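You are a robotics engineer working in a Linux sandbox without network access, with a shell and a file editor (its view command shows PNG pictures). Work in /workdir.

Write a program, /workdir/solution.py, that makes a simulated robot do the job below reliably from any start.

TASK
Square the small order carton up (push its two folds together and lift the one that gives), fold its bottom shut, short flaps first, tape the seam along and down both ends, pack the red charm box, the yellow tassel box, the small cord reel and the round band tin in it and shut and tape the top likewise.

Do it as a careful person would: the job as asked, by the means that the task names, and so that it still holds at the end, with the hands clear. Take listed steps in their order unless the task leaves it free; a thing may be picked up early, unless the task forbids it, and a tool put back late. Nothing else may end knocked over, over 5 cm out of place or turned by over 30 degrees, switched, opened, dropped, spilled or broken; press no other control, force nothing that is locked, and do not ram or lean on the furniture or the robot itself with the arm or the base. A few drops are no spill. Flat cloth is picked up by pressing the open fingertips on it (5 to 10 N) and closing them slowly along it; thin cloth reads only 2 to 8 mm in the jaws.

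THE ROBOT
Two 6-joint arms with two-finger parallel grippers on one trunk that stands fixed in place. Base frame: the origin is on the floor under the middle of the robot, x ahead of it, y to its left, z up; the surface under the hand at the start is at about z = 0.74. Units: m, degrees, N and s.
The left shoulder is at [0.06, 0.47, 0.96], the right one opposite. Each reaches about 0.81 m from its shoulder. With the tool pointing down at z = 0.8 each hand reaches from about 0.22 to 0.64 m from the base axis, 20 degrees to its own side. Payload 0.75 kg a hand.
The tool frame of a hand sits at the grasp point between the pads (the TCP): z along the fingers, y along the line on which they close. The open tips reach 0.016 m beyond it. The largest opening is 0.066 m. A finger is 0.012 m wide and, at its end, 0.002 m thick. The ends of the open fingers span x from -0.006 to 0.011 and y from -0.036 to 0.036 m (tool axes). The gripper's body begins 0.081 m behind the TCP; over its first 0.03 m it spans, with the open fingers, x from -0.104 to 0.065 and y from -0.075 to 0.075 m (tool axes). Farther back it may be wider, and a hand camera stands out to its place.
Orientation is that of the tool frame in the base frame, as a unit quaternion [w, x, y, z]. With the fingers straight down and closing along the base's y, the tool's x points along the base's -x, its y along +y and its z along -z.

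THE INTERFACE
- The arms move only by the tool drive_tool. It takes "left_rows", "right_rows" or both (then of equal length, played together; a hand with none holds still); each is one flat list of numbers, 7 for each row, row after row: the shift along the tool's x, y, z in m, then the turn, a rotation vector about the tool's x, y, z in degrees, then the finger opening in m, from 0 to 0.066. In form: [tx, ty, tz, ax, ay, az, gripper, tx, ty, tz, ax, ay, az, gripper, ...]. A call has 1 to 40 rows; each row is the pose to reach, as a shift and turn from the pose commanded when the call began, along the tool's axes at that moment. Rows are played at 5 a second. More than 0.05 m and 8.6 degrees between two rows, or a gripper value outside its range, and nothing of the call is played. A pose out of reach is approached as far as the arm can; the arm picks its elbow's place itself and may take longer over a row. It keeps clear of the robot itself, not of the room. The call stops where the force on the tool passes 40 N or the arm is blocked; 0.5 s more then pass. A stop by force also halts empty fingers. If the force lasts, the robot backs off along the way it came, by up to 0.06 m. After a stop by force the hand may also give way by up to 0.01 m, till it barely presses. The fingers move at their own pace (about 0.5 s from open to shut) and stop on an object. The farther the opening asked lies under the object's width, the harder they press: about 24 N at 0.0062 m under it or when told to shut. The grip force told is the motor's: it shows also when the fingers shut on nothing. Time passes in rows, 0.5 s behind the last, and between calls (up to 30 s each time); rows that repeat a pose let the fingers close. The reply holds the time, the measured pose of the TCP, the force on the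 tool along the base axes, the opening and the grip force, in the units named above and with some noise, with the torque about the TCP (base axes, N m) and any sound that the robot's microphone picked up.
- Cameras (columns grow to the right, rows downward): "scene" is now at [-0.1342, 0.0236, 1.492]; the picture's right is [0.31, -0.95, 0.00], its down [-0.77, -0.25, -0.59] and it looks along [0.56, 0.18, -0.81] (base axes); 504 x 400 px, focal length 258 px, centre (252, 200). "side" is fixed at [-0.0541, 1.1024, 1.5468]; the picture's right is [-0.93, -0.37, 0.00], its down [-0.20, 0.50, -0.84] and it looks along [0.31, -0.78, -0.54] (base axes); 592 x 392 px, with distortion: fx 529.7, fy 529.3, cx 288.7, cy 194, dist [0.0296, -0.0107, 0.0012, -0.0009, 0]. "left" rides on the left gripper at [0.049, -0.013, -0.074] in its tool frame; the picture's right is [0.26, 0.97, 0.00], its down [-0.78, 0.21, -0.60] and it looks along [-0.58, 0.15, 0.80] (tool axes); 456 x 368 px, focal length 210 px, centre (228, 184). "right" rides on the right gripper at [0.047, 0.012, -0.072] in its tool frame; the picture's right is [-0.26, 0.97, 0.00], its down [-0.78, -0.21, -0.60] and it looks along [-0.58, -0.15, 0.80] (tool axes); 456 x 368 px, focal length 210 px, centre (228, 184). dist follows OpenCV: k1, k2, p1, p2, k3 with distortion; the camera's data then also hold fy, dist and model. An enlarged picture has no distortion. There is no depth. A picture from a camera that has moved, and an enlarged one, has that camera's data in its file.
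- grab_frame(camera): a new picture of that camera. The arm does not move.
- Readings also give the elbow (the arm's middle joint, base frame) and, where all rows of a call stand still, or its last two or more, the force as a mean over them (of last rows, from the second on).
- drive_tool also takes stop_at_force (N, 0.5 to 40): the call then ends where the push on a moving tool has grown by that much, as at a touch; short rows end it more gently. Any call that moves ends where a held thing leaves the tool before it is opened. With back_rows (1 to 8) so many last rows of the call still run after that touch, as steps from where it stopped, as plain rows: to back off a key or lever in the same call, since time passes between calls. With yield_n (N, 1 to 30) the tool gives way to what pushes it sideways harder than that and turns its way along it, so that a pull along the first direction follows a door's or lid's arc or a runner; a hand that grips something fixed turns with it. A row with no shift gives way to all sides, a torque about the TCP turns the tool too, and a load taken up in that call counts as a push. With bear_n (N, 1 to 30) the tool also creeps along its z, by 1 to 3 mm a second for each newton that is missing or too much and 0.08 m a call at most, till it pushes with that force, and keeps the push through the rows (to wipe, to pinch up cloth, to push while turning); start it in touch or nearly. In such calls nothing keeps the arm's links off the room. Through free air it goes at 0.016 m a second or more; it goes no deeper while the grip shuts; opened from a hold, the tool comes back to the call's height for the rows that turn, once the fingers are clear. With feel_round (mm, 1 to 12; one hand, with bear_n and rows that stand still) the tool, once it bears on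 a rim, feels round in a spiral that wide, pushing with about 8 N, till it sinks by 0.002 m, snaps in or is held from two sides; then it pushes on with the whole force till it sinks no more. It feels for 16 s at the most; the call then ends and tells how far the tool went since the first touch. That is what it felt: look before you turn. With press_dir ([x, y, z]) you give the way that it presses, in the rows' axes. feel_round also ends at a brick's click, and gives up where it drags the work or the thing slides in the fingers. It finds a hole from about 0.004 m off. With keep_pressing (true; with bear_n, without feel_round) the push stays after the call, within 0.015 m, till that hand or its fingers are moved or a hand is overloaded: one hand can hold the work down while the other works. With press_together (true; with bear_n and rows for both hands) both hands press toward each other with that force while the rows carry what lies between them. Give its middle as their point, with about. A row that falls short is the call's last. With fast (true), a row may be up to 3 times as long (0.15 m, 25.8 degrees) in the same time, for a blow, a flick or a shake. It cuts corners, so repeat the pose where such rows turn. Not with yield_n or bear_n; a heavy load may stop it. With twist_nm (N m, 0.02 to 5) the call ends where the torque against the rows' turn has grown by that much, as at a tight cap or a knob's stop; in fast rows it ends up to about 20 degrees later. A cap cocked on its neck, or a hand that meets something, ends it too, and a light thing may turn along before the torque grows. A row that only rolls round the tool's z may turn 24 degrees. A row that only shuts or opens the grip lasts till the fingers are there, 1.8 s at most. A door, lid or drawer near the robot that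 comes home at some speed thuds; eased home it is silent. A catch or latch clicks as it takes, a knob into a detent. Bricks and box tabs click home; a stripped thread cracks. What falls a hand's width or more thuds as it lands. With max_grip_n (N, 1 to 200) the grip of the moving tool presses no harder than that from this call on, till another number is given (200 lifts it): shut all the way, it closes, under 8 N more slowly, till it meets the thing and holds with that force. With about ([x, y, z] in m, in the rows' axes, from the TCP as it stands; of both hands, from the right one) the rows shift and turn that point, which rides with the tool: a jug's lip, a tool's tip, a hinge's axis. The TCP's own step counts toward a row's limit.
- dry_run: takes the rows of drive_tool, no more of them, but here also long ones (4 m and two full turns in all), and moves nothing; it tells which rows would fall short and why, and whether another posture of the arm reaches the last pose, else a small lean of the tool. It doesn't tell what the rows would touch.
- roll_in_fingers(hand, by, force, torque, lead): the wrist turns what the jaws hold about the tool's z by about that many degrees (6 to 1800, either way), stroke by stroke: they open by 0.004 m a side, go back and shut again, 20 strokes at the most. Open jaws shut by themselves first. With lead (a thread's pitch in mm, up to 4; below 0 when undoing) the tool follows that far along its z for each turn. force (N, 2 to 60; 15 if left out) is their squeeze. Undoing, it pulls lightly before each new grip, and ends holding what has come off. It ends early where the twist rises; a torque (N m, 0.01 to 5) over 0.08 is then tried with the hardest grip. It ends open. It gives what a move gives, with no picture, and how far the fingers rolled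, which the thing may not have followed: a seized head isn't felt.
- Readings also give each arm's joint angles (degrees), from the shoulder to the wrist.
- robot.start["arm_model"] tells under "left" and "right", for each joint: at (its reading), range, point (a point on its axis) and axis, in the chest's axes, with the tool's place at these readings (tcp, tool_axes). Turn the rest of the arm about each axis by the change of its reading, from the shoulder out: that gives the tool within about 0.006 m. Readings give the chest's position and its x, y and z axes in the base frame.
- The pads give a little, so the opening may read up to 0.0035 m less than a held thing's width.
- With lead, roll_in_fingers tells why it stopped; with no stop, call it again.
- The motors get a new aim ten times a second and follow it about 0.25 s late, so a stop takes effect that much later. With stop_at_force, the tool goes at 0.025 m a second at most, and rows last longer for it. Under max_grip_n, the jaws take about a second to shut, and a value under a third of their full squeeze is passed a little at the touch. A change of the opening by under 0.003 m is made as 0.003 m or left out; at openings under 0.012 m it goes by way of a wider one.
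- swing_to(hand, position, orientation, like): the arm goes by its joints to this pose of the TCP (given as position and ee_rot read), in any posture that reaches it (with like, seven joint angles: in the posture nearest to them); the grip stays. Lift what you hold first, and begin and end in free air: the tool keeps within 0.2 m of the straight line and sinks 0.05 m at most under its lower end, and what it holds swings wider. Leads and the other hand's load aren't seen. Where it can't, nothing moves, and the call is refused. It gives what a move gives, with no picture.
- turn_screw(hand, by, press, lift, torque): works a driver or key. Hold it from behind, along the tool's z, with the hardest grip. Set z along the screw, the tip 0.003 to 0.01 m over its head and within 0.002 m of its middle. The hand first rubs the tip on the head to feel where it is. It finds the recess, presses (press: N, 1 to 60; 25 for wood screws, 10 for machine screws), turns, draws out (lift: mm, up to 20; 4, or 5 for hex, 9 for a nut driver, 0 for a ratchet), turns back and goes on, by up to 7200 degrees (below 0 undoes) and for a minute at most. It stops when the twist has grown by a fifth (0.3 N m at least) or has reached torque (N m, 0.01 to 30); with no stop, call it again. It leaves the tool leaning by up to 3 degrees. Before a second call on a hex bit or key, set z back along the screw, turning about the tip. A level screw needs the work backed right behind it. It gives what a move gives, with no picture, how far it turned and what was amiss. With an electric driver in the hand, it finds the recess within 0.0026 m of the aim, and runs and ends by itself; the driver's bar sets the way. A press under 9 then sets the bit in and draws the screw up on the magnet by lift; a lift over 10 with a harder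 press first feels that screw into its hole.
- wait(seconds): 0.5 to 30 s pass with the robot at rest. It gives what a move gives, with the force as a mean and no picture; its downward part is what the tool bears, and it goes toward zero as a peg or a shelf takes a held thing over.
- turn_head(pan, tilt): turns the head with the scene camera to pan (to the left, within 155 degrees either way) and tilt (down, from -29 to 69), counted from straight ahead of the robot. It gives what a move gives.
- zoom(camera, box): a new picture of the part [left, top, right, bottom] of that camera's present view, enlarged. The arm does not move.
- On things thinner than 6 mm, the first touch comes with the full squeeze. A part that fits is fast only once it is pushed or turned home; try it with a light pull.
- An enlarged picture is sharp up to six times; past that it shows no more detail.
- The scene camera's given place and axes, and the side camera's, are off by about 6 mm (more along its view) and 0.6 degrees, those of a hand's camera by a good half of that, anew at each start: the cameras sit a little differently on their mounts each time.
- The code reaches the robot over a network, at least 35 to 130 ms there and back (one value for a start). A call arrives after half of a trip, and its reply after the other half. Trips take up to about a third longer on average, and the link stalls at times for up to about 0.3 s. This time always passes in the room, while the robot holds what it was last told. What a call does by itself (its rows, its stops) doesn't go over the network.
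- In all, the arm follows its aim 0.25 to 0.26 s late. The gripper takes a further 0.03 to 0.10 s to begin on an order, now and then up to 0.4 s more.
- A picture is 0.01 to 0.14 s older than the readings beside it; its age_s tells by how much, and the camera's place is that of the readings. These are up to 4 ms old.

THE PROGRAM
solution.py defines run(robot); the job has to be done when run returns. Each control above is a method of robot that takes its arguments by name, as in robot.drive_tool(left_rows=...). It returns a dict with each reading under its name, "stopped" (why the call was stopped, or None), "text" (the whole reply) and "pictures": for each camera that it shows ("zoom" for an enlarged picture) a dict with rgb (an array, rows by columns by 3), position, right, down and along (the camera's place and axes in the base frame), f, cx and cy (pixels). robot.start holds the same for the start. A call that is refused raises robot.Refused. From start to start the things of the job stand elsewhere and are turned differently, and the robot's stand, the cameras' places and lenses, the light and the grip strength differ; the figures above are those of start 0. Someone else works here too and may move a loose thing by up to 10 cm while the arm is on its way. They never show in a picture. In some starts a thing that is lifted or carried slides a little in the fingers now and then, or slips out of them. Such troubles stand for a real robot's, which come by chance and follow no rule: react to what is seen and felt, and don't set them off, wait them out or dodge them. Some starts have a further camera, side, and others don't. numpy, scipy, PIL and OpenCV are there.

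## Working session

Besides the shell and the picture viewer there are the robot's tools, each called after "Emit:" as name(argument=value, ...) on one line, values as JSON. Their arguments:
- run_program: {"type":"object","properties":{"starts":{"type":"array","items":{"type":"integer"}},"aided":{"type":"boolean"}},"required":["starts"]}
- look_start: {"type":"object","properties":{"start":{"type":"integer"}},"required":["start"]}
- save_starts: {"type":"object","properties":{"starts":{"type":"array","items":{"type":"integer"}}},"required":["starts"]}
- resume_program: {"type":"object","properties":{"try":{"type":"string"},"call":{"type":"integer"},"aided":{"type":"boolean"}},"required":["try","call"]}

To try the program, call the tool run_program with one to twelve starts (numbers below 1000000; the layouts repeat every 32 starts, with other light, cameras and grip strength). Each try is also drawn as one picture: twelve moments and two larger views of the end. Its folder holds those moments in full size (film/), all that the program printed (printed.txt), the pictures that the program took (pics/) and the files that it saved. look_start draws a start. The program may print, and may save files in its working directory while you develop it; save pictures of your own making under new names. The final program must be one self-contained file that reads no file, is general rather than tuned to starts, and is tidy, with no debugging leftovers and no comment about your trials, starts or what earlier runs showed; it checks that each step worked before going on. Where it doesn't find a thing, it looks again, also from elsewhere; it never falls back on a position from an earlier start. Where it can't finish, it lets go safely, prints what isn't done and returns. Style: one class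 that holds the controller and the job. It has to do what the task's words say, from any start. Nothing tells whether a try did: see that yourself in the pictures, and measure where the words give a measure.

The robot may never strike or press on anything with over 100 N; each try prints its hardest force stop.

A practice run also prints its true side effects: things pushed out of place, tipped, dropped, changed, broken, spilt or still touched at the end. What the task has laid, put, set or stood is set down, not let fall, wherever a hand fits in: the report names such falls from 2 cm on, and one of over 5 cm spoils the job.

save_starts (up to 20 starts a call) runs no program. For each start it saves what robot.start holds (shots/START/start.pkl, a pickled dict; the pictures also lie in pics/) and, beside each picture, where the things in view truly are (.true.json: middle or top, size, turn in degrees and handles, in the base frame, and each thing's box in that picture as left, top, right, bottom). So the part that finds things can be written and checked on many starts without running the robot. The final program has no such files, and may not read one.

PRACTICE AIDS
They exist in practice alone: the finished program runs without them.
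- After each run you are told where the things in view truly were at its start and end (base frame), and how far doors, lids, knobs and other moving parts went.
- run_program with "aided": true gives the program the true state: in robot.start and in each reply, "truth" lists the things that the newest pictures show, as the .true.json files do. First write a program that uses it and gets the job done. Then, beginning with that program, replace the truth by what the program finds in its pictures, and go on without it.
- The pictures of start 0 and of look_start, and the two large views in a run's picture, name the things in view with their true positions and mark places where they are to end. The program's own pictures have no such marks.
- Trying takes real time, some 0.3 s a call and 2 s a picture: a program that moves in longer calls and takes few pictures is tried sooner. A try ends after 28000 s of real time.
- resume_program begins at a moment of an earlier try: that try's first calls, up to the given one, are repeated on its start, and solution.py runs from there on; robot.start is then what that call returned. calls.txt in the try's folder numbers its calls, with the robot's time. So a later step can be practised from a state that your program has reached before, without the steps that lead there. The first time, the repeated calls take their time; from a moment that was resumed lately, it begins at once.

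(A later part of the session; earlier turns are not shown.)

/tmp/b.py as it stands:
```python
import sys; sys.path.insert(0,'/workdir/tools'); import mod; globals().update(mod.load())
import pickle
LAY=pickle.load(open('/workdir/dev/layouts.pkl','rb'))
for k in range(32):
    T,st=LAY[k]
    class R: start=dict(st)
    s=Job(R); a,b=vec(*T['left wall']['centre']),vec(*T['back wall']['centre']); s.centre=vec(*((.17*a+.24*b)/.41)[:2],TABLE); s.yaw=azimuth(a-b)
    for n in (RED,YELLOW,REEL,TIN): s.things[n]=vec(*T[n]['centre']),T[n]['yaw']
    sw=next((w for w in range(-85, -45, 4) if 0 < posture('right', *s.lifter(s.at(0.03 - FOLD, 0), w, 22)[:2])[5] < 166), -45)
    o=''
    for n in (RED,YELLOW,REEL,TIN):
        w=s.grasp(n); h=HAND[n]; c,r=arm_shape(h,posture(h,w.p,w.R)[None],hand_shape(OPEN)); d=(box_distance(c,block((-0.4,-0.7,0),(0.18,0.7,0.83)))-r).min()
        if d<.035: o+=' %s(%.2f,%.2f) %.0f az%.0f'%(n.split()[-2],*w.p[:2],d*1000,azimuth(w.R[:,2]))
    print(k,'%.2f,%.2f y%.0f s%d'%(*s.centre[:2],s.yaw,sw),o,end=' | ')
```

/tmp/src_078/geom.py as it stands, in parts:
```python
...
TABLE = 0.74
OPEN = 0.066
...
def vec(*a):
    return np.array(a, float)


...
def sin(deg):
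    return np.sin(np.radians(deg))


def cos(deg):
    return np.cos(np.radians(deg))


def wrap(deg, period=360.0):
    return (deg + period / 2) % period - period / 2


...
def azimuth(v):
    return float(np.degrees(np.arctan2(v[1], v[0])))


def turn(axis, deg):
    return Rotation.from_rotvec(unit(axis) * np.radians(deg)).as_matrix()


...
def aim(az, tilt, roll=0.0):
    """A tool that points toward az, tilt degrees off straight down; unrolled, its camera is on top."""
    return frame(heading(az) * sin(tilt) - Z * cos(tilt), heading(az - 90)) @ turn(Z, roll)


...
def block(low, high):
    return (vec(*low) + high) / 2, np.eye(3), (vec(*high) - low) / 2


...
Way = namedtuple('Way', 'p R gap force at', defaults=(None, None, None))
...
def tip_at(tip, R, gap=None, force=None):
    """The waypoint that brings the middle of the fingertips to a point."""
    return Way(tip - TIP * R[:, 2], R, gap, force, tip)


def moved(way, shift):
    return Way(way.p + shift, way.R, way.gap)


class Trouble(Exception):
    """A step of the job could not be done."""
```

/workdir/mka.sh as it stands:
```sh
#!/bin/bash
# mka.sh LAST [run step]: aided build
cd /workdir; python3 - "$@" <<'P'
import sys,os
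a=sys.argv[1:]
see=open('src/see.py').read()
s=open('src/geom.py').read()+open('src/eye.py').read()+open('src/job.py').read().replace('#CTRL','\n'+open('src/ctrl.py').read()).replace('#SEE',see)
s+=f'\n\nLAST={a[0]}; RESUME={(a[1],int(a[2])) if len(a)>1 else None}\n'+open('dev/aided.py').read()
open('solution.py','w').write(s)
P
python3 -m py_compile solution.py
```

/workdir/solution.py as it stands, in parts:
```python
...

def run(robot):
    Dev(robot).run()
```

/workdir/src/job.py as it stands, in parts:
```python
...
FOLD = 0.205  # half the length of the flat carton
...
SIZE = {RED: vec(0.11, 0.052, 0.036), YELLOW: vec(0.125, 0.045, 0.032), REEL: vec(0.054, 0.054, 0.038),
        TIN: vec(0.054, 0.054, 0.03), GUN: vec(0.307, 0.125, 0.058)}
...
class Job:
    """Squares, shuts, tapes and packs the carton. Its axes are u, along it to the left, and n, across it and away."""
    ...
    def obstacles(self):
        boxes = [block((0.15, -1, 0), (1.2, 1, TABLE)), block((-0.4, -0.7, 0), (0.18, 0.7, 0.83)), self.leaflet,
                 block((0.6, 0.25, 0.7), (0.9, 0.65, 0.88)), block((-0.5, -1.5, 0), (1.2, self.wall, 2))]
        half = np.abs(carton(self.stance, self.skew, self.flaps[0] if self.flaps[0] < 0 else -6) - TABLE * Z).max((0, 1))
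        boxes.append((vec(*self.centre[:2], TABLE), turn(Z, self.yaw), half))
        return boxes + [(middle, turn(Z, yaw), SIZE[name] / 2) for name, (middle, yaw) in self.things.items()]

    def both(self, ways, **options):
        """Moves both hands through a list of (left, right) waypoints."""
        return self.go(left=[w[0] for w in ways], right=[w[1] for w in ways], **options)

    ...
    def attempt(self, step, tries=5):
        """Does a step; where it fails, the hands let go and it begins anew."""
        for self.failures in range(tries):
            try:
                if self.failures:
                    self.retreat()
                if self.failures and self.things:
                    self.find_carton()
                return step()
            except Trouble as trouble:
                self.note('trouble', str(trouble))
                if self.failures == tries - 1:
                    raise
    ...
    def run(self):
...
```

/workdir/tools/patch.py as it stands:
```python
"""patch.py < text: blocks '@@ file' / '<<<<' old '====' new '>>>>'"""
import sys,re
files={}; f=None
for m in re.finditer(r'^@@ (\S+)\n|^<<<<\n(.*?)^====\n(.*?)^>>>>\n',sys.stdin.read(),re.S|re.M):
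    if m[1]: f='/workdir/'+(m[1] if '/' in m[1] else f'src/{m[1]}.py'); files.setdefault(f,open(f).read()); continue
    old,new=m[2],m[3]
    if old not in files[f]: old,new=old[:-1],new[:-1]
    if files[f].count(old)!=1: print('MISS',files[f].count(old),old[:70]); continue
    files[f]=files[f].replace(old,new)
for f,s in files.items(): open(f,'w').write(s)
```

View /workdir/view/a.png

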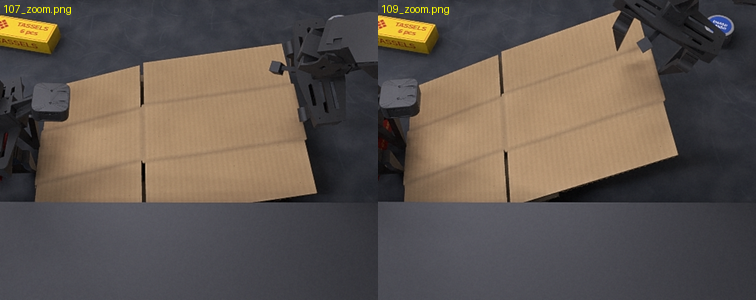

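```bash
cd /workdir && python3 tools/patch.py <<'P'
@@ job
<<<<
        slide, more = np.clip(
====
        nearest = self.centre[0] - 0.135 * abs(sin(yaw)) - FOLD * abs(cos(yaw))
        if nearest < 0.188:
            shift, fence = (0.215 - nearest) * X, moved(fence._replace(force=-12 * u), 0.002 * Z)
            self.both([(fence, self.goal['right']), (moved(fence, shift), moved(self.goal['right'], shift))], step=0.01, hold=2)
            self.centre = self.centre + shift
            raise Trouble("the carton lay too far under the robot's platform to open")
        slide, more = np.clip(
>>>>
<<<<
            options = [Way(p, aim(outward + twist, 32, 180), OPEN) for twist in (0, 15, -15, 30, -30, 45, -45, 60, -60)]
====
            options = [Way(p, aim(outward + twist, lean, 180), OPEN) for lean in (32, 16) for twist in (0, 15, -15, 30, -30, 45, -45, 60, -60)]
>>>>
<<<<
        boxes = [box for box in self.obstacles()[1:] if box[0] is not self.things[name][0]]
====
        boxes = [box for box in self.obstacles()[2:] if box[0] is not self.things[name][0]] + [block((-0.4, -0.7, 0), (0.21, 0.7, 0.85))]
>>>>
<<<<
            there = Way(there.p, there.R if hand == 'right' else self.held[hand].way.R)
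====
            taken = self.held[hand].way.R
            there = Way(there.p, turn(Z, azimuth(there.R[:, 2]) - azimuth(taken[:, 2])) @ taken if hand == 'right' else taken)
>>>>
@@ see
<<<<
        if doubt < 0.2:
            self.things[name] = vec(x, y, TABLE + SIZE[name][2] / 2), wrap(yaw)
        return doubt < 0.2
====
        good = doubt < 0.2 + 0.04 * self.failures  # a thing that has fallen may lie aslant
        if good:
            self.things[name] = vec(x, y, TABLE + SIZE[name][2] / 2), wrap(yaw)
        return good
>>>>
P
sed -i 's/if d<.035: o+=.*/if d<.04 or h=="right" and w.R[2,2]<-.9: o+=" %s(%.2f,%.2f) %.0f l%.0f tw%.0f"%(n.split()[-2],*w.p[:2],d*1000,np.degrees(np.arccos(-w.R[2,2])),azimuth(w.R[:,2])-azimuth(w.p-shoulder(h)))/; s/    print(k,.*/    if o: print(k,o,end=" | ")/' /tmp/b.py; python3 /tmp/b.py; sed -n '/^def moved/,/^class/p' src/geom.py; head -22 src/geom.py; head -5 src/eye.py
cat > mkf.sh <<'P'
#!/bin/bash
# clean final build
cd /workdir; python3 - <<'Q'
import re
s=open('src/geom.py').read()+open('src/eye.py').read()+open('src/job.py').read().replace('#CTRL','\n'+open('src/ctrl.py').read()).replace('#SEE',open('src/see.py').read())
s=re.sub(r'^ *self\.note\(.*\n','',s,flags=re.M)
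s=s.replace("except Trouble as trouble:\n                if self.failures ==","except Trouble:\n                if self.failures ==")
s=s.rstrip('\n')+'\n\n\ndef run(robot):\n    Job(robot).run()\n'
open('solution.py','w').write(s)
Q
python3 -m py_compile solution.py; grep -c "note" solution.py
P
chmod +x mkf.sh; ./mka.sh 99
```

```text
27  cord(0.28,-0.31) 36 l16 tw60 | def moved(way, shift):
    return Way(way.p + shift, way.R, way.gap)


class Trouble(Exception):
from collections import namedtuple
from contextlib import suppress
from functools import partial

import cv2
import numpy as np
from scipy.ndimage import binary_fill_holes
from scipy.optimize import least_squares, minimize
from scipy.spatial.transform import Rotation

HANDS = ('left', 'right')
SIDE = {'left': 1.0, 'right': -1.0}
OTHER = {'left': 'right', 'right': 'left'}
X, Y, Z = np.eye(3)
TABLE = 0.74
OPEN = 0.066
TIP = 0.016


def vec(*a):
    return np.array(a, float)



# Tints as logarithms of red over green and green over blue.
TINTS = {'grey': (0, 0), 'kraft': (0.2, 0.32), 'orange': (0.45, 0.68), 'yellow': (0.2, 1.1), 'red': (1.0, 0.1), 'blue': (-0.22, -0.42)}
```

```bash
cd /workdir && python3 tools/patch.py <<'P'
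@@ job
<<<<
            shift, fence = (0.215 - nearest) * X, moved(fence._replace(force=-12 * u), 0.002 * Z)
            self.both([(fence, self.goal['right']), (moved(fence, shift), moved(self.goal['right'], shift))], step=0.01, hold=2)
====
            shift, tips = (0.215 - nearest) * X, (fence.at + 0.002 * Z, self.goal['right'].at)
            self.both([(tip_at(tips[0] + s, fence.R, None, -12 * u), tip_at(tips[1] + s, ram.R, None, 12 * u)) for s in (0, shift)], step=0.01, hold=2)
>>>>
P
./mka.sh 99; cp -r src /tmp/src_082
```

```text
(no output)
```

Emit:
run_program(starts=[4,1,2,5,6,12,17,23,24,28,30,31], aided=true)

```text
start 4: the program ran to its end; ended at 676 s after 401 calls; force stops 1, the hardest at 53 N; side effects: order gun is still touched; picture: runs/082_start4/film.png
truly, at the start (base frame, m): red charm box middle [0.31, 0.366, 0.758], turned 0.0 degrees; small order carton inside top [0.259, 0.149, 0.828], turned -82.0 degrees; yellow tassel box middle [0.541, 0.374, 0.756], turned -102.0 degrees; small cord reel middle [0.362, -0.2, 0.759], turned 77.0 degrees; round band tin middle [0.509, -0.179, 0.755], turned -79.0 degrees; small order carton back wall middle [0.325, -0.014, 0.752], turned to 178.0 degrees (shut 90.0, open 0.0); small order carton back bottom flap middle [0.232, -0.026, 0.752], turned to 0.0 degrees (shut 90.0, open 0.0); small order carton right wall middle [0.33, -0.049, 0.745], turned to 2.0 degrees (shut 90.0, open 0.0); small order carton right bottom flap middle [0.241, -0.061, 0.745], turned to -0.0 degrees (shut 90.0, open 0.0); small order carton left wall middle [0.298, 0.189, 0.749], turned to 2.0 degrees (shut 90.0, open 0.0); small order carton left top flap middle [0.387, 0.201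, 0.749], turned to 0.0 degrees (shut 90.0, open 0.0); small order carton back top flap middle [0.418, -0.001, 0.752], turned to 0.0 degrees (shut 90.0, open 0.0); small order carton right top flap middle [0.419, -0.037, 0.745], turned to -0.0 degrees (shut 90.0, open 0.0); small order carton left bottom flap middle [0.209, 0.177, 0.749], turned to 0.0 degrees (shut 90.0, open 0.0); small order carton front top flap middle [0.396, 0.167, 0.742], turned to 0.0 degrees (shut 90.0, open 0.0); small order carton front bottom flap middle [0.21, 0.142, 0.742], turned to 0.0 degrees (shut 90.0, open 0.0)
truly, at the end (base frame, m): small order carton middle [0.332, -0.188, 0.876], turned -43.0 degrees; red charm box middle [0.256, 0.401, 0.758], turned -1.0 degrees; small order carton inside top [0.391, -0.124, 0.921], turned -43.0 degrees; yellow tassel box middle [0.541, 0.374, 0.756], turned -102.0 degrees; small cord reel middle [0.419, -0.502, 0.759], turned 28.0 degrees; round band tin middle [0.558, -0.209, 0.755], turned -114.0 degrees; red tape gun middle [0.227, 0.064, 0.878], turned -61.0 degrees; small order carton left wall middle [0.305, -0.043, 0.876], turned to 87.7 degrees (shut 90.0, open 0.0); small order carton left top flap middle [0.305, -0.043, 0.787], turned to 0.1 degrees (shut 90.0, open 0.0); small order carton left bottom flap middle [0.335, -0.074, 0.919], turned to 96.1 degrees (shut 90.0, open 0.0); small order carton back wall middle [0.455, -0.065, 0.876], turned to 92.3 degrees (shut 90.0, open 0.0); small order carton back bottom flap middle [0.426, -0.097, 0.927], turned to 90.3 degrees (shut 90.0, open 0.0); small order carton front bottom flap middle [0.362, -0.156, 0.927], turned to 90.4 degrees (shut 90.0, open 0.0); small order carton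 back top flap middle [0.456, -0.064, 0.783], turned to -1.2 degrees (shut 90.0, open 0.0); small order carton front top flap middle [0.333, -0.187, 0.783], turned to 1.5 degrees (shut 90.0, open 0.0); small order carton right bottom flap middle [0.452, -0.179, 0.922], turned to 91.3 degrees (shut 90.0, open 0.0)
truly, parts that move: small order carton back wall turns from 90 (shut) to 0 (open) degrees: 178 at the start, 45 to 178 on the way, 92.3 at the end; small order carton back bottom flap turns from 90 (shut) to 0 (open) degrees: 0 at the start, 0 to 90.3 on the way, 90.3 at the end; small order carton right wall turns from 90 (shut) to 0 (open) degrees: 2 at the start, 2 to 135 on the way, 87.7 at the end; small order carton right bottom flap turns from 90 (shut) to 0 (open) degrees: -0 at the start, -0 to 148.3 on the way, 91.3 at the end; small order carton left wall turns from 90 (shut) to 0 (open) degrees: 2 at the start, 2 to 135 on the way, 87.7 at the end; small order carton left top flap turns from 90 (shut) to 0 (open) degrees: 0 at the start, 0 to 0.1 on the way, 0.1 at the end; small order carton back top flap turns from 90 (shut) to 0 (open) degrees: 0 at the start, -2.5 to 7.7 on the way, -1.2 at the end; small order carton right top flap turns from 90 (shut) to 0 (open) degrees: -0 at the start, -0 to -0 on the way, -0 at the end

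start 1: the program ran to its end; ended at 763 s after 448 calls; force stops 0; side effects: order carton front bottom is still touched; order gun is still touched; picture: runs/082_start1/film.png
truly, at the start (base frame, m): small order carton middle [0.382, 0.135, 0.742], turned -90.0 degrees; red charm box middle [0.344, 0.331, 0.758], turned 79.0 degrees; small order carton inside top [0.337, 0.135, 0.828], turned -90.0 degrees; yellow tassel box middle [0.461, 0.319, 0.756], turned 41.0 degrees; small cord reel middle [0.291, -0.211, 0.759], turned 142.0 degrees; round band tin middle [0.402, -0.225, 0.755], turned -90.0 degrees; small order carton back wall middle [0.382, -0.035, 0.752], turned to 178.0 degrees (shut 90.0, open 0.0); small order carton back bottom flap middle [0.288, -0.035, 0.752], turned to 0.0 degrees (shut 90.0, open 0.0); small order carton back top flap middle [0.476, -0.035, 0.752], turned to 0.0 degrees (shut 90.0, open 0.0); small order carton front bottom flap middle [0.288, 0.135, 0.742], turned to 0.0 degrees (shut 90.0, open 0.0); small order carton left wall middle [0.382, 0.17, 0.749], turned to 2.0 degrees (shut 90.0, open 0.0); small order carton left bottom flap middle [0.292, 0.17, 0.749], turned to 0.0 degrees (shut 90.0, open 0.0); small order carton front top flap middle [0.476, 0.135, 0.742], turned to 0.0 degrees (shut 90.0, open 0.0); small order carton left top flap middle [0.472, 0.17, 0.749], turned to 0.0 degrees (shut 90.0, open 0.0); red tape gun middle [0.411, -0.338, 0.769], turned 5.0 degrees; carton leaflet middle [0.766, 0.05, 0.873], turned -90.0 degrees
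truly, at the end (base frame, m): small order carton middle [0.325, -0.165, 0.876], turned -40.0 degrees; red charm box middle [0.334, 0.379, 0.758], turned 79.0 degrees; yellow tassel box middle [0.508, 0.336, 0.756], turned 41.0 degrees; small cord reel middle [0.336, -0.489, 0.759], turned 0.0 degrees; round band tin middle [0.428, -0.478, 0.755], turned -97.0 degrees; small order carton left bottom flap middle [0.321, -0.05, 0.918], turned to 97.4 degrees (shut 90.0, open 0.0); small order carton front bottom flap middle [0.352, -0.132, 0.927], turned to 90.5 degrees (shut 90.0, open 0.0); small order carton back bottom flap middle [0.412, -0.068, 0.927], turned to 90.5 degrees (shut 90.0, open 0.0); small order carton left wall middle [0.289, -0.022, 0.876], turned to 88.5 degrees (shut 90.0, open 0.0); small order carton back wall middle [0.439, -0.035, 0.876], turned to 91.5 degrees (shut 90.0, open 0.0); small order carton right bottom flap middle [0.443, -0.15, 0.918], turned to 96.8 degrees (shut 90.0, open 0.0); red tape gun middle [0.33, -0.289, 0.793], turned -5.0 degrees; small order carton left top flap middle [0.289, -0.022, 0.787], turned to 0.0 degrees (shut 90.0, open 0.0); small order carton front top flap middle [0.326, -0.164, 0.783], turned to 2.1 degrees (shut 90.0, open 0.0); small order carton right wall middle [0.475, -0.178, 0.876], turned to 88.5 degrees (shut 90.0, open 0.0); small order carton back top flap middle [0.439, -0.034, 0.783], turned to -0.5 degrees (shut 90.0, open 0.0)
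truly, parts that move: small order carton back wall turns from 90 (shut) to 0 (open) degrees: 178 at the start, 45 to 178 on the way, 91.5 at the end; small order carton back bottom flap turns from 90 (shut) to 0 (open) degrees: 0 at the start, 0 to 90.6 on the way, 90.5 at the end; small order carton back top flap turns from 90 (shut) to 0 (open) degrees: 0 at the start, -2.9 to 4.5 on the way, -0.5 at the end; small order carton front bottom flap turns from 90 (shut) to 0 (open) degrees: 0 at the start, 0 to 90.8 on the way, 90.5 at the end; small order carton left wall turns from 90 (shut) to 0 (open) degrees: 2 at the start, 2 to 135 on the way, 88.5 at the end; small order carton left bottom flap turns from 90 (shut) to 0 (open) degrees: 0 at the start, 0 to 160.4 on the way, 97.4 at the end; small order carton front top flap turns from 90 (shut) to 0 (open) degrees: 0 at the start, -1.8 to 4.4 on the way, 2.1 at the end; small order carton left top flap turns from 90 (shut) to 0 (open) degrees: 0 at the start, 0 to 0 on the way, 0 at the end

start 2: the program ran to its end; ended at 537 s after 338 calls; force stops 1, the hardest at 46 N; side effects: order carton back bottom is still touched; order gun is still touched; picture: runs/082_start2/film.png
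truly, at the start (base frame, m): small order carton middle [0.464, 0.158, 0.742], turned -92.0 degrees; red charm box middle [0.38, 0.356, 0.758], turned -53.0 degrees; small order carton inside top [0.419, 0.16, 0.828], turned -92.0 degrees; yellow tassel box middle [0.57, 0.349, 0.756], turned 171.0 degrees; small cord reel middle [0.293, -0.185, 0.759], turned -68.0 degrees; round band tin middle [0.53, -0.217, 0.755], turned -103.0 degrees; small order carton back bottom flap middle [0.366, -0.009, 0.752], turned to 0.0 degrees (shut 90.0, open 0.0); small order carton left bottom flap middle [0.375, 0.196, 0.749], turned to 0.0 degrees (shut 90.0, open 0.0); small order carton left wall middle [0.465, 0.194, 0.749], turned to 2.0 degrees (shut 90.0, open 0.0); small order carton back wall middle [0.459, -0.011, 0.752], turned to 178.0 degrees (shut 90.0, open 0.0); small order carton front bottom flap middle [0.37, 0.161, 0.742], turned to 0.0 degrees (shut 90.0, open 0.0); small order carton left top flap middle [0.555, 0.191, 0.749], turned to 0.0 degrees (shut 90.0, open 0.0); small order carton front top flap middle [0.558, 0.156, 0.742], turned to 0.0 degrees (shut 90.0, open 0.0); white yarn cone middle [0.707, 0.55, 0.807], turned 90.0 degrees; small order carton back top flap middle [0.553, -0.014, 0.752], turned to 0.0 degrees (shut 90.0, open 0.0)
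truly, at the end (base frame, m): small order carton middle [0.327, -0.165, 0.876], turned -40.0 degrees; red charm box middle [0.361, 0.362, 0.758], turned -54.0 degrees; small order carton inside top [0.383, -0.098, 0.921], turned -40.0 degrees; yellow tassel box middle [0.57, 0.349, 0.756], turned 171.0 degrees; small cord reel middle [0.29, -0.314, 0.759], turned -84.0 degrees; round band tin middle [0.56, -0.219, 0.755], turned -121.0 degrees; small order carton back bottom flap middle [0.407, -0.062, 0.927], turned to 90.5 degrees (shut 90.0, open 0.0); small order carton back wall middle [0.435, -0.029, 0.876], turned to 88.7 degrees (shut 90.0, open 0.0); red tape gun middle [0.422, -0.097, 1.085], turned -112.0 degrees; small order carton left bottom flap middle [0.321, -0.045, 0.919], turned to 95.9 degrees (shut 90.0, open 0.0); small order carton front bottom flap middle [0.355, -0.131, 0.927], turned to 90.2 degrees (shut 90.0, open 0.0); small order carton left wall middle [0.288, -0.018, 0.876], turned to 91.3 degrees (shut 90.0, open 0.0); small order carton back top flap middle [0.433, -0.031, 0.783], turned to 4.0 degrees (shut 90.0, open 0.0); small order carton left top flap middle [0.287, -0.018, 0.786], turned to -0.0 degrees (shut 90.0, open 0.0); small order carton front top flap middle [0.326, -0.166, 0.783], turned to -1.7 degrees (shut 90.0, open 0.0); carton leaflet middle [0.789, 0.001, 0.873], turned -86.0 degrees
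truly, parts that move: small order carton back bottom flap turns from 90 (shut) to 0 (open) degrees: 0 at the start, 0 to 90.5 on the way, 90.5 at the end; small order carton left bottom flap turns from 90 (shut) to 0 (open) degrees: 0 at the start, 0 to 158.5 on the way, 95.9 at the end; small order carton left wall turns from 90 (shut) to 0 (open) degrees: 2 at the start, 2 to 135 on the way, 91.3 at the end; small order carton back wall turns from 90 (shut) to 0 (open) degrees: 178 at the start, 45 to 178 on the way, 88.7 at the end; small order carton front bottom flap turns from 90 (shut) to 0 (open) degrees: 0 at the start, 0 to 90.4 on the way, 90.2 at the end; small order carton left top flap turns from 90 (shut) to 0 (open) degrees: 0 at the start, 0 to 0 on the way, -0 at the end; small order carton front top flap turns from 90 (shut) to 0 (open) degrees: 0 at the start, -1.8 to 5.1 on the way, -1.7 at the end; small order carton back top flap turns from 90 (shut) to 0 (open) degrees: 0 at the start, -2.7 to 4.9 on the way, 4 at the end

start 5: the program ran to its end; ended at 293 s after 203 calls; force stops 0; side effects: none; picture: runs/082_start5/film.png
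truly, at the start (base frame, m): red charm box middle [0.51, 0.212, 0.758], turned 163.0 degrees; small order carton inside top [0.387, 0.035, 0.828], turned -90.0 degrees; yellow tassel box middle [0.428, 0.364, 0.756], turned 176.0 degrees; small cord reel middle [0.357, -0.335, 0.759], turned -90.0 degrees; round band tin middle [0.553, -0.308, 0.755], turned -155.0 degrees; small order carton left bottom flap middle [0.342, 0.07, 0.749], turned to 0.0 degrees (shut 90.0, open 0.0); small order carton back bottom flap middle [0.338, -0.135, 0.752], turned to 0.0 degrees (shut 90.0, open 0.0); small order carton left wall middle [0.432, 0.07, 0.749], turned to 2.0 degrees (shut 90.0, open 0.0); small order carton right bottom flap middle [0.342, -0.17, 0.745], turned to -0.0 degrees (shut 90.0, open 0.0); small order carton front bottom flap middle [0.338, 0.035, 0.742], turned to 0.0 degrees (shut 90.0, open 0.0); small order carton back wall middle [0.432, -0.135, 0.752], turned to 178.0 degrees (shut 90.0, open 0.0); small order carton left top flap middle [0.522, 0.07, 0.749], turned to 0.0 degrees (shut 90.0, open 0.0); small order carton right wall middle [0.432, -0.17, 0.745], turned to 2.0 degrees (shut 90.0, open 0.0); small order carton front top flap middle [0.526, 0.035, 0.742], turned to 0.0 degrees (shut 90.0, open 0.0); small order carton back top flap middle [0.526, -0.135, 0.752], turned to 0.0 degrees (shut 90.0, open 0.0); small order carton right top flap middle [0.522, -0.17, 0.745], turned to -0.0 degrees (shut 90.0, open 0.0)
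truly, at the end (base frame, m): small order carton middle [0.271, -0.004, 0.876], turned -68.0 degrees; red charm box middle [0.525, 0.227, 0.758], turned 164.0 degrees; small order carton inside top [0.351, 0.029, 0.921], turned -68.0 degrees; yellow tassel box middle [0.428, 0.364, 0.756], turned 176.0 degrees; small cord reel middle [0.357, -0.335, 0.759], turned -90.0 degrees; round band tin middle [0.553, -0.308, 0.755], turned -155.0 degrees; small order carton right bottom flap middle [0.39, -0.062, 0.957], turned to 39.5 degrees (shut 90.0, open 0.0); small order carton left bottom flap middle [0.316, 0.113, 0.957], turned to 38.3 degrees (shut 90.0, open 0.0); small order carton right wall middle [0.399, -0.088, 0.876], turned to 87.1 degrees (shut 90.0, open 0.0); small order carton left wall middle [0.307, 0.138, 0.876], turned to 87.1 degrees (shut 90.0, open 0.0); small order carton back bottom flap middle [0.436, 0.055, 0.97], turned to -1.5 degrees (shut 90.0, open 0.0); small order carton front bottom flap middle [0.27, -0.004, 0.97], turned to -1.4 degrees (shut 90.0, open 0.0); small order carton right top flap middle [0.399, -0.088, 0.787], turned to -0.0 degrees (shut 90.0, open 0.0); small order carton back wall middle [0.435, 0.054, 0.876], turned to 92.9 degrees (shut 90.0, open 0.0); small order carton left top flap middle [0.307, 0.138, 0.787], turned to 0.0 degrees (shut 90.0, open 0.0); small order carton back top flap middle [0.435, 0.054, 0.783], turned to 0.1 degrees (shut 90.0, open 0.0)
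truly, parts that move: small order carton left bottom flap turns from 90 (shut) to 0 (open) degrees: 0 at the start, 0 to 71.8 on the way, 38.3 at the end; small order carton back bottom flap turns from 90 (shut) to 0 (open) degrees: 0 at the start, -8.2 to 0 on the way, -1.5 at the end; small order carton left wall turns from 90 (shut) to 0 (open) degrees: 2 at the start, 2 to 135 on the way, 87.1 at the end; small order carton right bottom flap turns from 90 (shut) to 0 (open) degrees: -0 at the start, -0 to 73.1 on the way, 39.5 at the end; small order carton front bottom flap turns from 90 (shut) to 0 (open) degrees: 0 at the start, -7.7 to 0.5 on the way, -1.4 at the end; small order carton back wall turns from 90 (shut) to 0 (open) degrees: 178 at the start, 45 to 178 on the way, 92.9 at the end; small order carton left top flap turns from 90 (shut) to 0 (open) degrees: 0 at the start, 0 to 0 on the way, 0 at the end; small order carton right wall turns from 90 (shut) to 0 (open) degrees: 2 at the start, 2 to 135 on the way, 87.1 at the end

start 6: the program ran to its end; ended at 403 s after 223 calls; force stops 0; side effects: order gun is still touched; picture: runs/082_start6/film.png
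truly, at the start (base frame, m): small order carton middle [0.466, -0.043, 0.742], turned -82.0 degrees; red charm box middle [0.368, 0.224, 0.758], turned 154.0 degrees; small order carton inside top [0.422, -0.049, 0.828], turned -82.0 degrees; yellow tassel box middle [0.508, 0.327, 0.756], turned 67.0 degrees; small cord reel middle [0.324, -0.385, 0.759], turned 87.0 degrees; round band tin middle [0.577, -0.363, 0.755], turned -115.0 degrees; small order carton back bottom flap middle [0.397, -0.224, 0.752], turned to 0.0 degrees (shut 90.0, open 0.0); small order carton front bottom flap middle [0.373, -0.056, 0.742], turned to 0.0 degrees (shut 90.0, open 0.0); small order carton left bottom flap middle [0.372, -0.02, 0.749], turned to 0.0 degrees (shut 90.0, open 0.0); small order carton back wall middle [0.49, -0.211, 0.752], turned to 178.0 degrees (shut 90.0, open 0.0); small order carton left wall middle [0.461, -0.008, 0.749], turned to 2.0 degrees (shut 90.0, open 0.0); small order carton back top flap middle [0.582, -0.198, 0.752], turned to 0.0 degrees (shut 90.0, open 0.0); small order carton front top flap middle [0.559, -0.03, 0.742], turned to 0.0 degrees (shut 90.0, open 0.0); small order carton left top flap middle [0.551, 0.004, 0.749], turned to 0.0 degrees (shut 90.0, open 0.0)
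truly, at the end (base frame, m): small order carton middle [0.317, -0.165, 0.876], turned -42.0 degrees; red charm box middle [0.368, 0.245, 0.758], turned 154.0 degrees; small order carton inside top [0.375, -0.101, 0.921], turned -42.0 degrees; yellow tassel box middle [0.508, 0.327, 0.756], turned 67.0 degrees; small cord reel middle [0.324, -0.385, 0.759], turned 87.0 degrees; round band tin middle [0.577, -0.363, 0.755], turned -115.0 degrees; red tape gun middle [0.181, 0.05, 1.053], turned -49.0 degrees; small order carton left wall middle [0.287, -0.021, 0.876], turned to 88.0 degrees (shut 90.0, open 0.0); small order carton left bottom flap middle [0.317, -0.05, 0.918], turned to 97.0 degrees (shut 90.0, open 0.0); small order carton left top flap middle [0.287, -0.021, 0.787], turned to -0.0 degrees (shut 90.0, open 0.0); small order carton front bottom flap middle [0.346, -0.133, 0.927], turned to 90.4 degrees (shut 90.0, open 0.0); small order carton back bottom flap middle [0.408, -0.072, 0.927], turned to 89.7 degrees (shut 90.0, open 0.0); small order carton back wall middle [0.437, -0.04, 0.876], turned to 92.0 degrees (shut 90.0, open 0.0); small order carton right bottom flap middle [0.436, -0.154, 0.918], turned to 97.1 degrees (shut 90.0, open 0.0); small order carton front top flap middle [0.317, -0.164, 0.783], turned to 1.7 degrees (shut 90.0, open 0.0); small order carton back top flap middle [0.437, -0.04, 0.783], turned to -0.5 degrees (shut 90.0, open 0.0)
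truly, parts that move: small order carton back bottom flap turns from 90 (shut) to 0 (open) degrees: 0 at the start, 0 to 90.4 on the way, 89.7 at the end; small order carton front bottom flap turns from 90 (shut) to 0 (open) degrees: 0 at the start, 0 to 90.6 on the way, 90.4 at the end; small order carton left bottom flap turns from 90 (shut) to 0 (open) degrees: 0 at the start, 0 to 158.9 on the way, 97 at the end; small order carton back wall turns from 90 (shut) to 0 (open) degrees: 178 at the start, 45 to 178 on the way, 92 at the end; small order carton left wall turns from 90 (shut) to 0 (open) degrees: 2 at the start, 2 to 135 on the way, 88 at the end; small order carton back top flap turns from 90 (shut) to 0 (open) degrees: 0 at the start, -2 to 1.1 on the way, -0.5 at the end; small order carton front top flap turns from 90 (shut) to 0 (open) degrees: 0 at the start, -0.1 to 6.9 on the way, 1.7 at the end; small order carton left top flap turns from 90 (shut) to 0 (open) degrees: 0 at the start, 0 to 0 on the way, -0 at the end

start 12: the program ran to its end; ended at 301 s after 238 calls; force stops 0; side effects: none; picture: runs/082_start12/film.png
truly, at the start (base frame, m): small order carton middle [0.361, 0.128, 0.742], turned -91.0 degrees; red charm box middle [0.498, 0.334, 0.758], turned 43.0 degrees; small order carton inside top [0.317, 0.128, 0.828], turned -91.0 degrees; yellow tassel box middle [0.292, 0.39, 0.756], turned 104.0 degrees; small cord reel middle [0.383, -0.193, 0.759], turned 51.0 degrees; round band tin middle [0.562, -0.161, 0.755], turned -62.0 degrees; small order carton back wall middle [0.36, -0.042, 0.752], turned to 178.0 degrees (shut 90.0, open 0.0); small order carton back bottom flap middle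 [0.266, -0.041, 0.752], turned to 0.0 degrees (shut 90.0, open 0.0); small order carton back top flap middle [0.453, -0.043, 0.752], turned to 0.0 degrees (shut 90.0, open 0.0); small order carton front bottom flap middle [0.268, 0.129, 0.742], turned to 0.0 degrees (shut 90.0, open 0.0); small order carton left wall middle [0.362, 0.163, 0.749], turned to 2.0 degrees (shut 90.0, open 0.0); small order carton front top flap middle [0.455, 0.127, 0.742], turned to 0.0 degrees (shut 90.0, open 0.0); small order carton left bottom flap middle [0.272, 0.164, 0.749], turned to 0.0 degrees (shut 90.0, open 0.0); small order carton left top flap middle [0.452, 0.162, 0.749], turned to 0.0 degrees (shut 90.0, open 0.0); red tape gun middle [0.472, -0.382, 0.769], turned -8.0 degrees
truly, at the end (base frame, m): small order carton middle [0.297, 0.061, 0.876], turned -85.0 degrees; red charm box middle [0.498, 0.334, 0.758], turned 43.0 degrees; small order carton inside top [0.384, 0.068, 0.921], turned -85.0 degrees; yellow tassel box middle [0.292, 0.39, 0.756], turned 104.0 degrees; small cord reel middle [0.33, -0.507, 0.759], turned -11.0 degrees; round band tin middle [0.555, -0.201, 0.755], turned -65.0 degrees; small order carton left bottom flap middle [0.375, 0.158, 0.957], turned to 37.7 degrees (shut 90.0, open 0.0); small order carton right bottom flap middle [0.394, -0.031, 0.957], turned to 38.6 degrees (shut 90.0, open 0.0); small order carton right wall middle [0.395, -0.058, 0.876], turned to 86.5 degrees (shut 90.0, open 0.0); small order carton left wall middle [0.374, 0.185, 0.876], turned to 86.5 degrees (shut 90.0, open 0.0); small order carton front bottom flap middle [0.296, 0.061, 0.97], turned to -1.5 degrees (shut 90.0, open 0.0); small order carton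 back bottom flap middle [0.472, 0.066, 0.97], turned to -1.5 degrees (shut 90.0, open 0.0); small order carton right top flap middle [0.395, -0.058, 0.787], turned to -0.0 degrees (shut 90.0, open 0.0); small order carton back wall middle [0.471, 0.066, 0.876], turned to 93.5 degrees (shut 90.0, open 0.0); small order carton left top flap middle [0.374, 0.185, 0.787], turned to 0.0 degrees (shut 90.0, open 0.0); small order carton back top flap middle [0.471, 0.066, 0.783], turned to 0.8 degrees (shut 90.0, open 0.0)
truly, parts that move: small order carton back wall turns from 90 (shut) to 0 (open) degrees: 178 at the start, 45 to 178 on the way, 93.5 at the end; small order carton back bottom flap turns from 90 (shut) to 0 (open) degrees: 0 at the start, -8.1 to 0 on the way, -1.5 at the end; small order carton back top flap turns from 90 (shut) to 0 (open) degrees: 0 at the start, -0.3 to 9.2 on the way, 0.8 at the end; small order carton front bottom flap turns from 90 (shut) to 0 (open) degrees: 0 at the start, -7.5 to 0 on the way, -1.5 at the end; small order carton left wall turns from 90 (shut) to 0 (open) degrees: 2 at the start, 2 to 135 on the way, 86.5 at the end; small order carton front top flap turns from 90 (shut) to 0 (open) degrees: 0 at the start, 0 to 2.5 on the way, 2.1 at the end; small order carton left bottom flap turns from 90 (shut) to 0 (open) degrees: 0 at the start, 0 to 71.1 on the way, 37.7 at the end; small order carton left top flap turns from 90 (shut) to 0 (open) degrees: 0 at the start, 0 to 0 on the way, 0 at the end

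start 17: the program ran to its end; ended at 1134 s after 631 calls; force stops 0; side effects: order gun is still touched; picture: runs/082_start17/film.png
truly, at the start (base frame, m): small order carton middle [0.424, 0.041, 0.742], turned -110.0 degrees; red charm box middle [0.386, 0.251, 0.758], turned 38.0 degrees; small order carton inside top [0.383, 0.056, 0.828], turned -110.0 degrees; yellow tassel box middle [0.499, 0.261, 0.756], turned -93.0 degrees; small cord reel middle [0.298, -0.295, 0.759], turned 89.0 degrees; round band tin middle [0.467, -0.3, 0.755], turned -99.0 degrees; small order carton left bottom flap middle [0.352, 0.105, 0.749], turned to 0.0 degrees (shut 90.0, open 0.0); small order carton front bottom flap middle [0.337, 0.074, 0.742], turned to 0.0 degrees (shut 90.0, open 0.0); small order carton left wall middle [0.437, 0.074, 0.749], turned to 2.0 degrees (shut 90.0, open 0.0); small order carton back bottom flap middle [0.277, -0.085, 0.752], turned to 0.0 degrees (shut 90.0, open 0.0); small order carton back wall middle [0.365, -0.118, 0.752], turned to 178.0 degrees (shut 90.0, open 0.0); small order carton left top flap middle [0.521, 0.042, 0.749], turned to 0.0 degrees (shut 90.0, open 0.0); small order carton front top flap middle [0.512, 0.008, 0.742], turned to 0.0 degrees (shut 90.0, open 0.0); small order carton back top flap middle [0.453, -0.151, 0.752], turned to 0.0 degrees (shut 90.0, open 0.0); carton leaflet middle [0.714, 0.031, 0.873], turned -96.0 degrees
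truly, at the end (base frame, m): small order carton middle [0.444, -0.032, 0.792], turned -45.0 degrees; red charm box middle [0.339, -0.101, 0.765], turned -45.0 degrees; small order carton inside top [0.383, -0.094, 0.748], turned -45.0 degrees; yellow tassel box middle [0.392, -0.047, 0.763], turned 137.0 degrees; small cord reel middle [0.359, -0.116, 0.8], turned 126.0 degrees; round band tin middle [0.347, -0.021, 0.794], turned 43.0 degrees; red tape gun middle [0.199, 0.07, 0.914], turned -46.0 degrees; small order carton front top flap middle [0.414, -0.063, 0.843], turned to 90.3 degrees (shut 90.0, open 0.0); small order carton left top flap middle [0.328, -0.039, 0.839], turned to 90.0 degrees (shut 90.0, open 0.0); small order carton back top flap middle [0.354, -0.127, 0.843], turned to 90.2 degrees (shut 90.0, open 0.0); small order carton right top flap middle [0.44, -0.151, 0.834], turned to 96.9 degrees (shut 90.0, open 0.0); small order carton left wall middle [0.297, -0.009, 0.792], turned to 89.1 degrees (shut 90.0, open 0.0); small order carton back wall middle [0.324, -0.157, 0.792], turned to 90.9 degrees (shut 90.0, open 0.0); small order carton front bottom flap middle [0.414, -0.063, 0.742], turned to 90.0 degrees (shut 90.0, open 0.0); small order carton left bottom flap middle [0.328, -0.039, 0.745], turned to 89.7 degrees (shut 90.0, open 0.0); small order carton right wall middle [0.47, -0.181, 0.792], turned to 89.1 degrees (shut 90.0, open 0.0)
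truly, parts that move: small order carton left bottom flap turns from 90 (shut) to 0 (open) degrees: 0 at the start, -0.1 to 158.3 on the way, 89.7 at the end; small order carton front bottom flap turns from 90 (shut) to 0 (open) degrees: 0 at the start, -0.1 to 90.4 on the way, 90 at the end; small order carton left wall turns from 90 (shut) to 0 (open) degrees: 2 at the start, 2 to 135 on the way, 89.1 at the end; small order carton back bottom flap turns from 90 (shut) to 0 (open) degrees: 0 at the start, 0 to 90.5 on the way, 90 at the end; small order carton back wall turns from 90 (shut) to 0 (open) degrees: 178 at the start, 45 to 178 on the way, 90.9 at the end; small order carton left top flap turns from 90 (shut) to 0 (open) degrees: 0 at the start, -0.5 to 97.7 on the way, 90 at the end; small order carton front top flap turns from 90 (shut) to 0 (open) degrees: 0 at the start, -3.1 to 90.3 on the way, 90.3 at the end; small order carton back top flap turns from 90 (shut) to 0 (open) degrees: 0 at the start, -76 to 90.3 on the way, 90.2 at the end

start 23: the program ran to its end; ended at 284 s after 189 calls; force stops 1, the hardest at 52 N; side effects: none; picture: runs/082_start23/film.png
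truly, at the start (base frame, m): small order carton middle [0.388, 0.124, 0.742], turned -96.0 degrees; red charm box middle [0.334, 0.393, 0.758], turned 154.0 degrees; small order carton inside top [0.343, 0.129, 0.828], turned -96.0 degrees; yellow tassel box middle [0.482, 0.415, 0.756], turned -111.0 degrees; small cord reel middle [0.479, -0.216, 0.759], turned -105.0 degrees; round band tin middle [0.563, -0.166, 0.755], turned -166.0 degrees; small order carton back wall middle [0.369, -0.044, 0.752], turned to 178.0 degrees (shut 90.0, open 0.0); small order carton back bottom flap middle [0.275, -0.034, 0.752], turned to 0.0 degrees (shut 90.0, open 0.0); small order carton back top flap middle [0.462, -0.055, 0.752], turned to 0.0 degrees (shut 90.0, open 0.0); small order carton left wall middle [0.391, 0.159, 0.749], turned to 2.0 degrees (shut 90.0, open 0.0); small order carton left bottom flap middle [0.302, 0.169, 0.749], turned to 0.0 degrees (shut 90.0, open 0.0); small order carton front bottom flap middle [0.294, 0.135, 0.742], turned to 0.0 degrees (shut 90.0, open 0.0); small order carton left top flap middle [0.481, 0.149, 0.749], turned to 0.0 degrees (shut 90.0, open 0.0); small order carton front top flap middle [0.481, 0.114, 0.742], turned to 0.0 degrees (shut 90.0, open 0.0); white yarn cone middle [0.707, 0.55, 0.807], turned 90.0 degrees
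truly, at the end (base frame, m): small order carton middle [0.344, 0.075, 0.876], turned -156.0 degrees; red charm box middle [0.334, 0.393, 0.758], turned 154.0 degrees; small order carton inside top [0.379, -0.005, 0.921], turned -156.0 degrees; yellow tassel box middle [0.482, 0.415, 0.756], turned -111.0 degrees; small cord reel middle [0.315, -0.318, 0.759], turned 178.0 degrees; round band tin middle [0.573, -0.238, 0.755], turned -173.0 degrees; small order carton front bottom flap middle [0.344, 0.076, 0.97], turned to -1.3 degrees (shut 90.0, open 0.0); small order carton right bottom flap middle [0.296, -0.035, 0.966], turned to 5.6 degrees (shut 90.0, open 0.0); small order carton back bottom flap middle [0.464, -0.051, 0.97], turned to -0.7 degrees (shut 90.0, open 0.0); red tape gun middle [0.527, -0.376, 0.769], turned 7.0 degrees; small order carton left bottom flap middle [0.515, 0.062, 0.966], turned to 1.1 degrees (shut 90.0, open 0.0); small order carton right wall middle [0.293, -0.038, 0.876], turned to 110.3 degrees (shut 90.0, open 0.0); small order carton back wall middle [0.464, -0.05, 0.876], turned to 69.7 degrees (shut 90.0, open 0.0)
truly, parts that move: small order carton back wall turns from 90 (shut) to 0 (open) degrees: 178 at the start, 45 to 178 on the way, 69.7 at the end; small order carton back bottom flap turns from 90 (shut) to 0 (open) degrees: 0 at the start, -2.1 to 0.3 on the way, -0.7 at the end; small order carton back top flap turns from 90 (shut) to 0 (open) degrees: 0 at the start, -1.4 to 4.2 on the way, 0.7 at the end; small order carton left wall turns from 90 (shut) to 0 (open) degrees: 2 at the start, 2 to 135 on the way, 110.3 at the end; small order carton left bottom flap turns from 90 (shut) to 0 (open) degrees: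 0 at the start, 0 to 4.9 on the way, 1.1 at the end; small order carton front bottom flap turns from 90 (shut) to 0 (open) degrees: 0 at the start, -3.8 to 0.7 on the way, -1.3 at the end; small order carton left top flap turns from 90 (shut) to 0 (open) degrees: 0 at the start, -1.4 to 0 on the way, -1.3 at the end; small order carton front top flap turns from 90 (shut) to 0 (open) degrees: 0 at the start, 0 to 2.4 on the way, 0.9 at the end

start 24: the program ran to its end; ended at 499 s after 293 calls; force stops 0; side effects: order carton back bottom is still touched; order gun is still touched; picture: runs/082_start24/film.png
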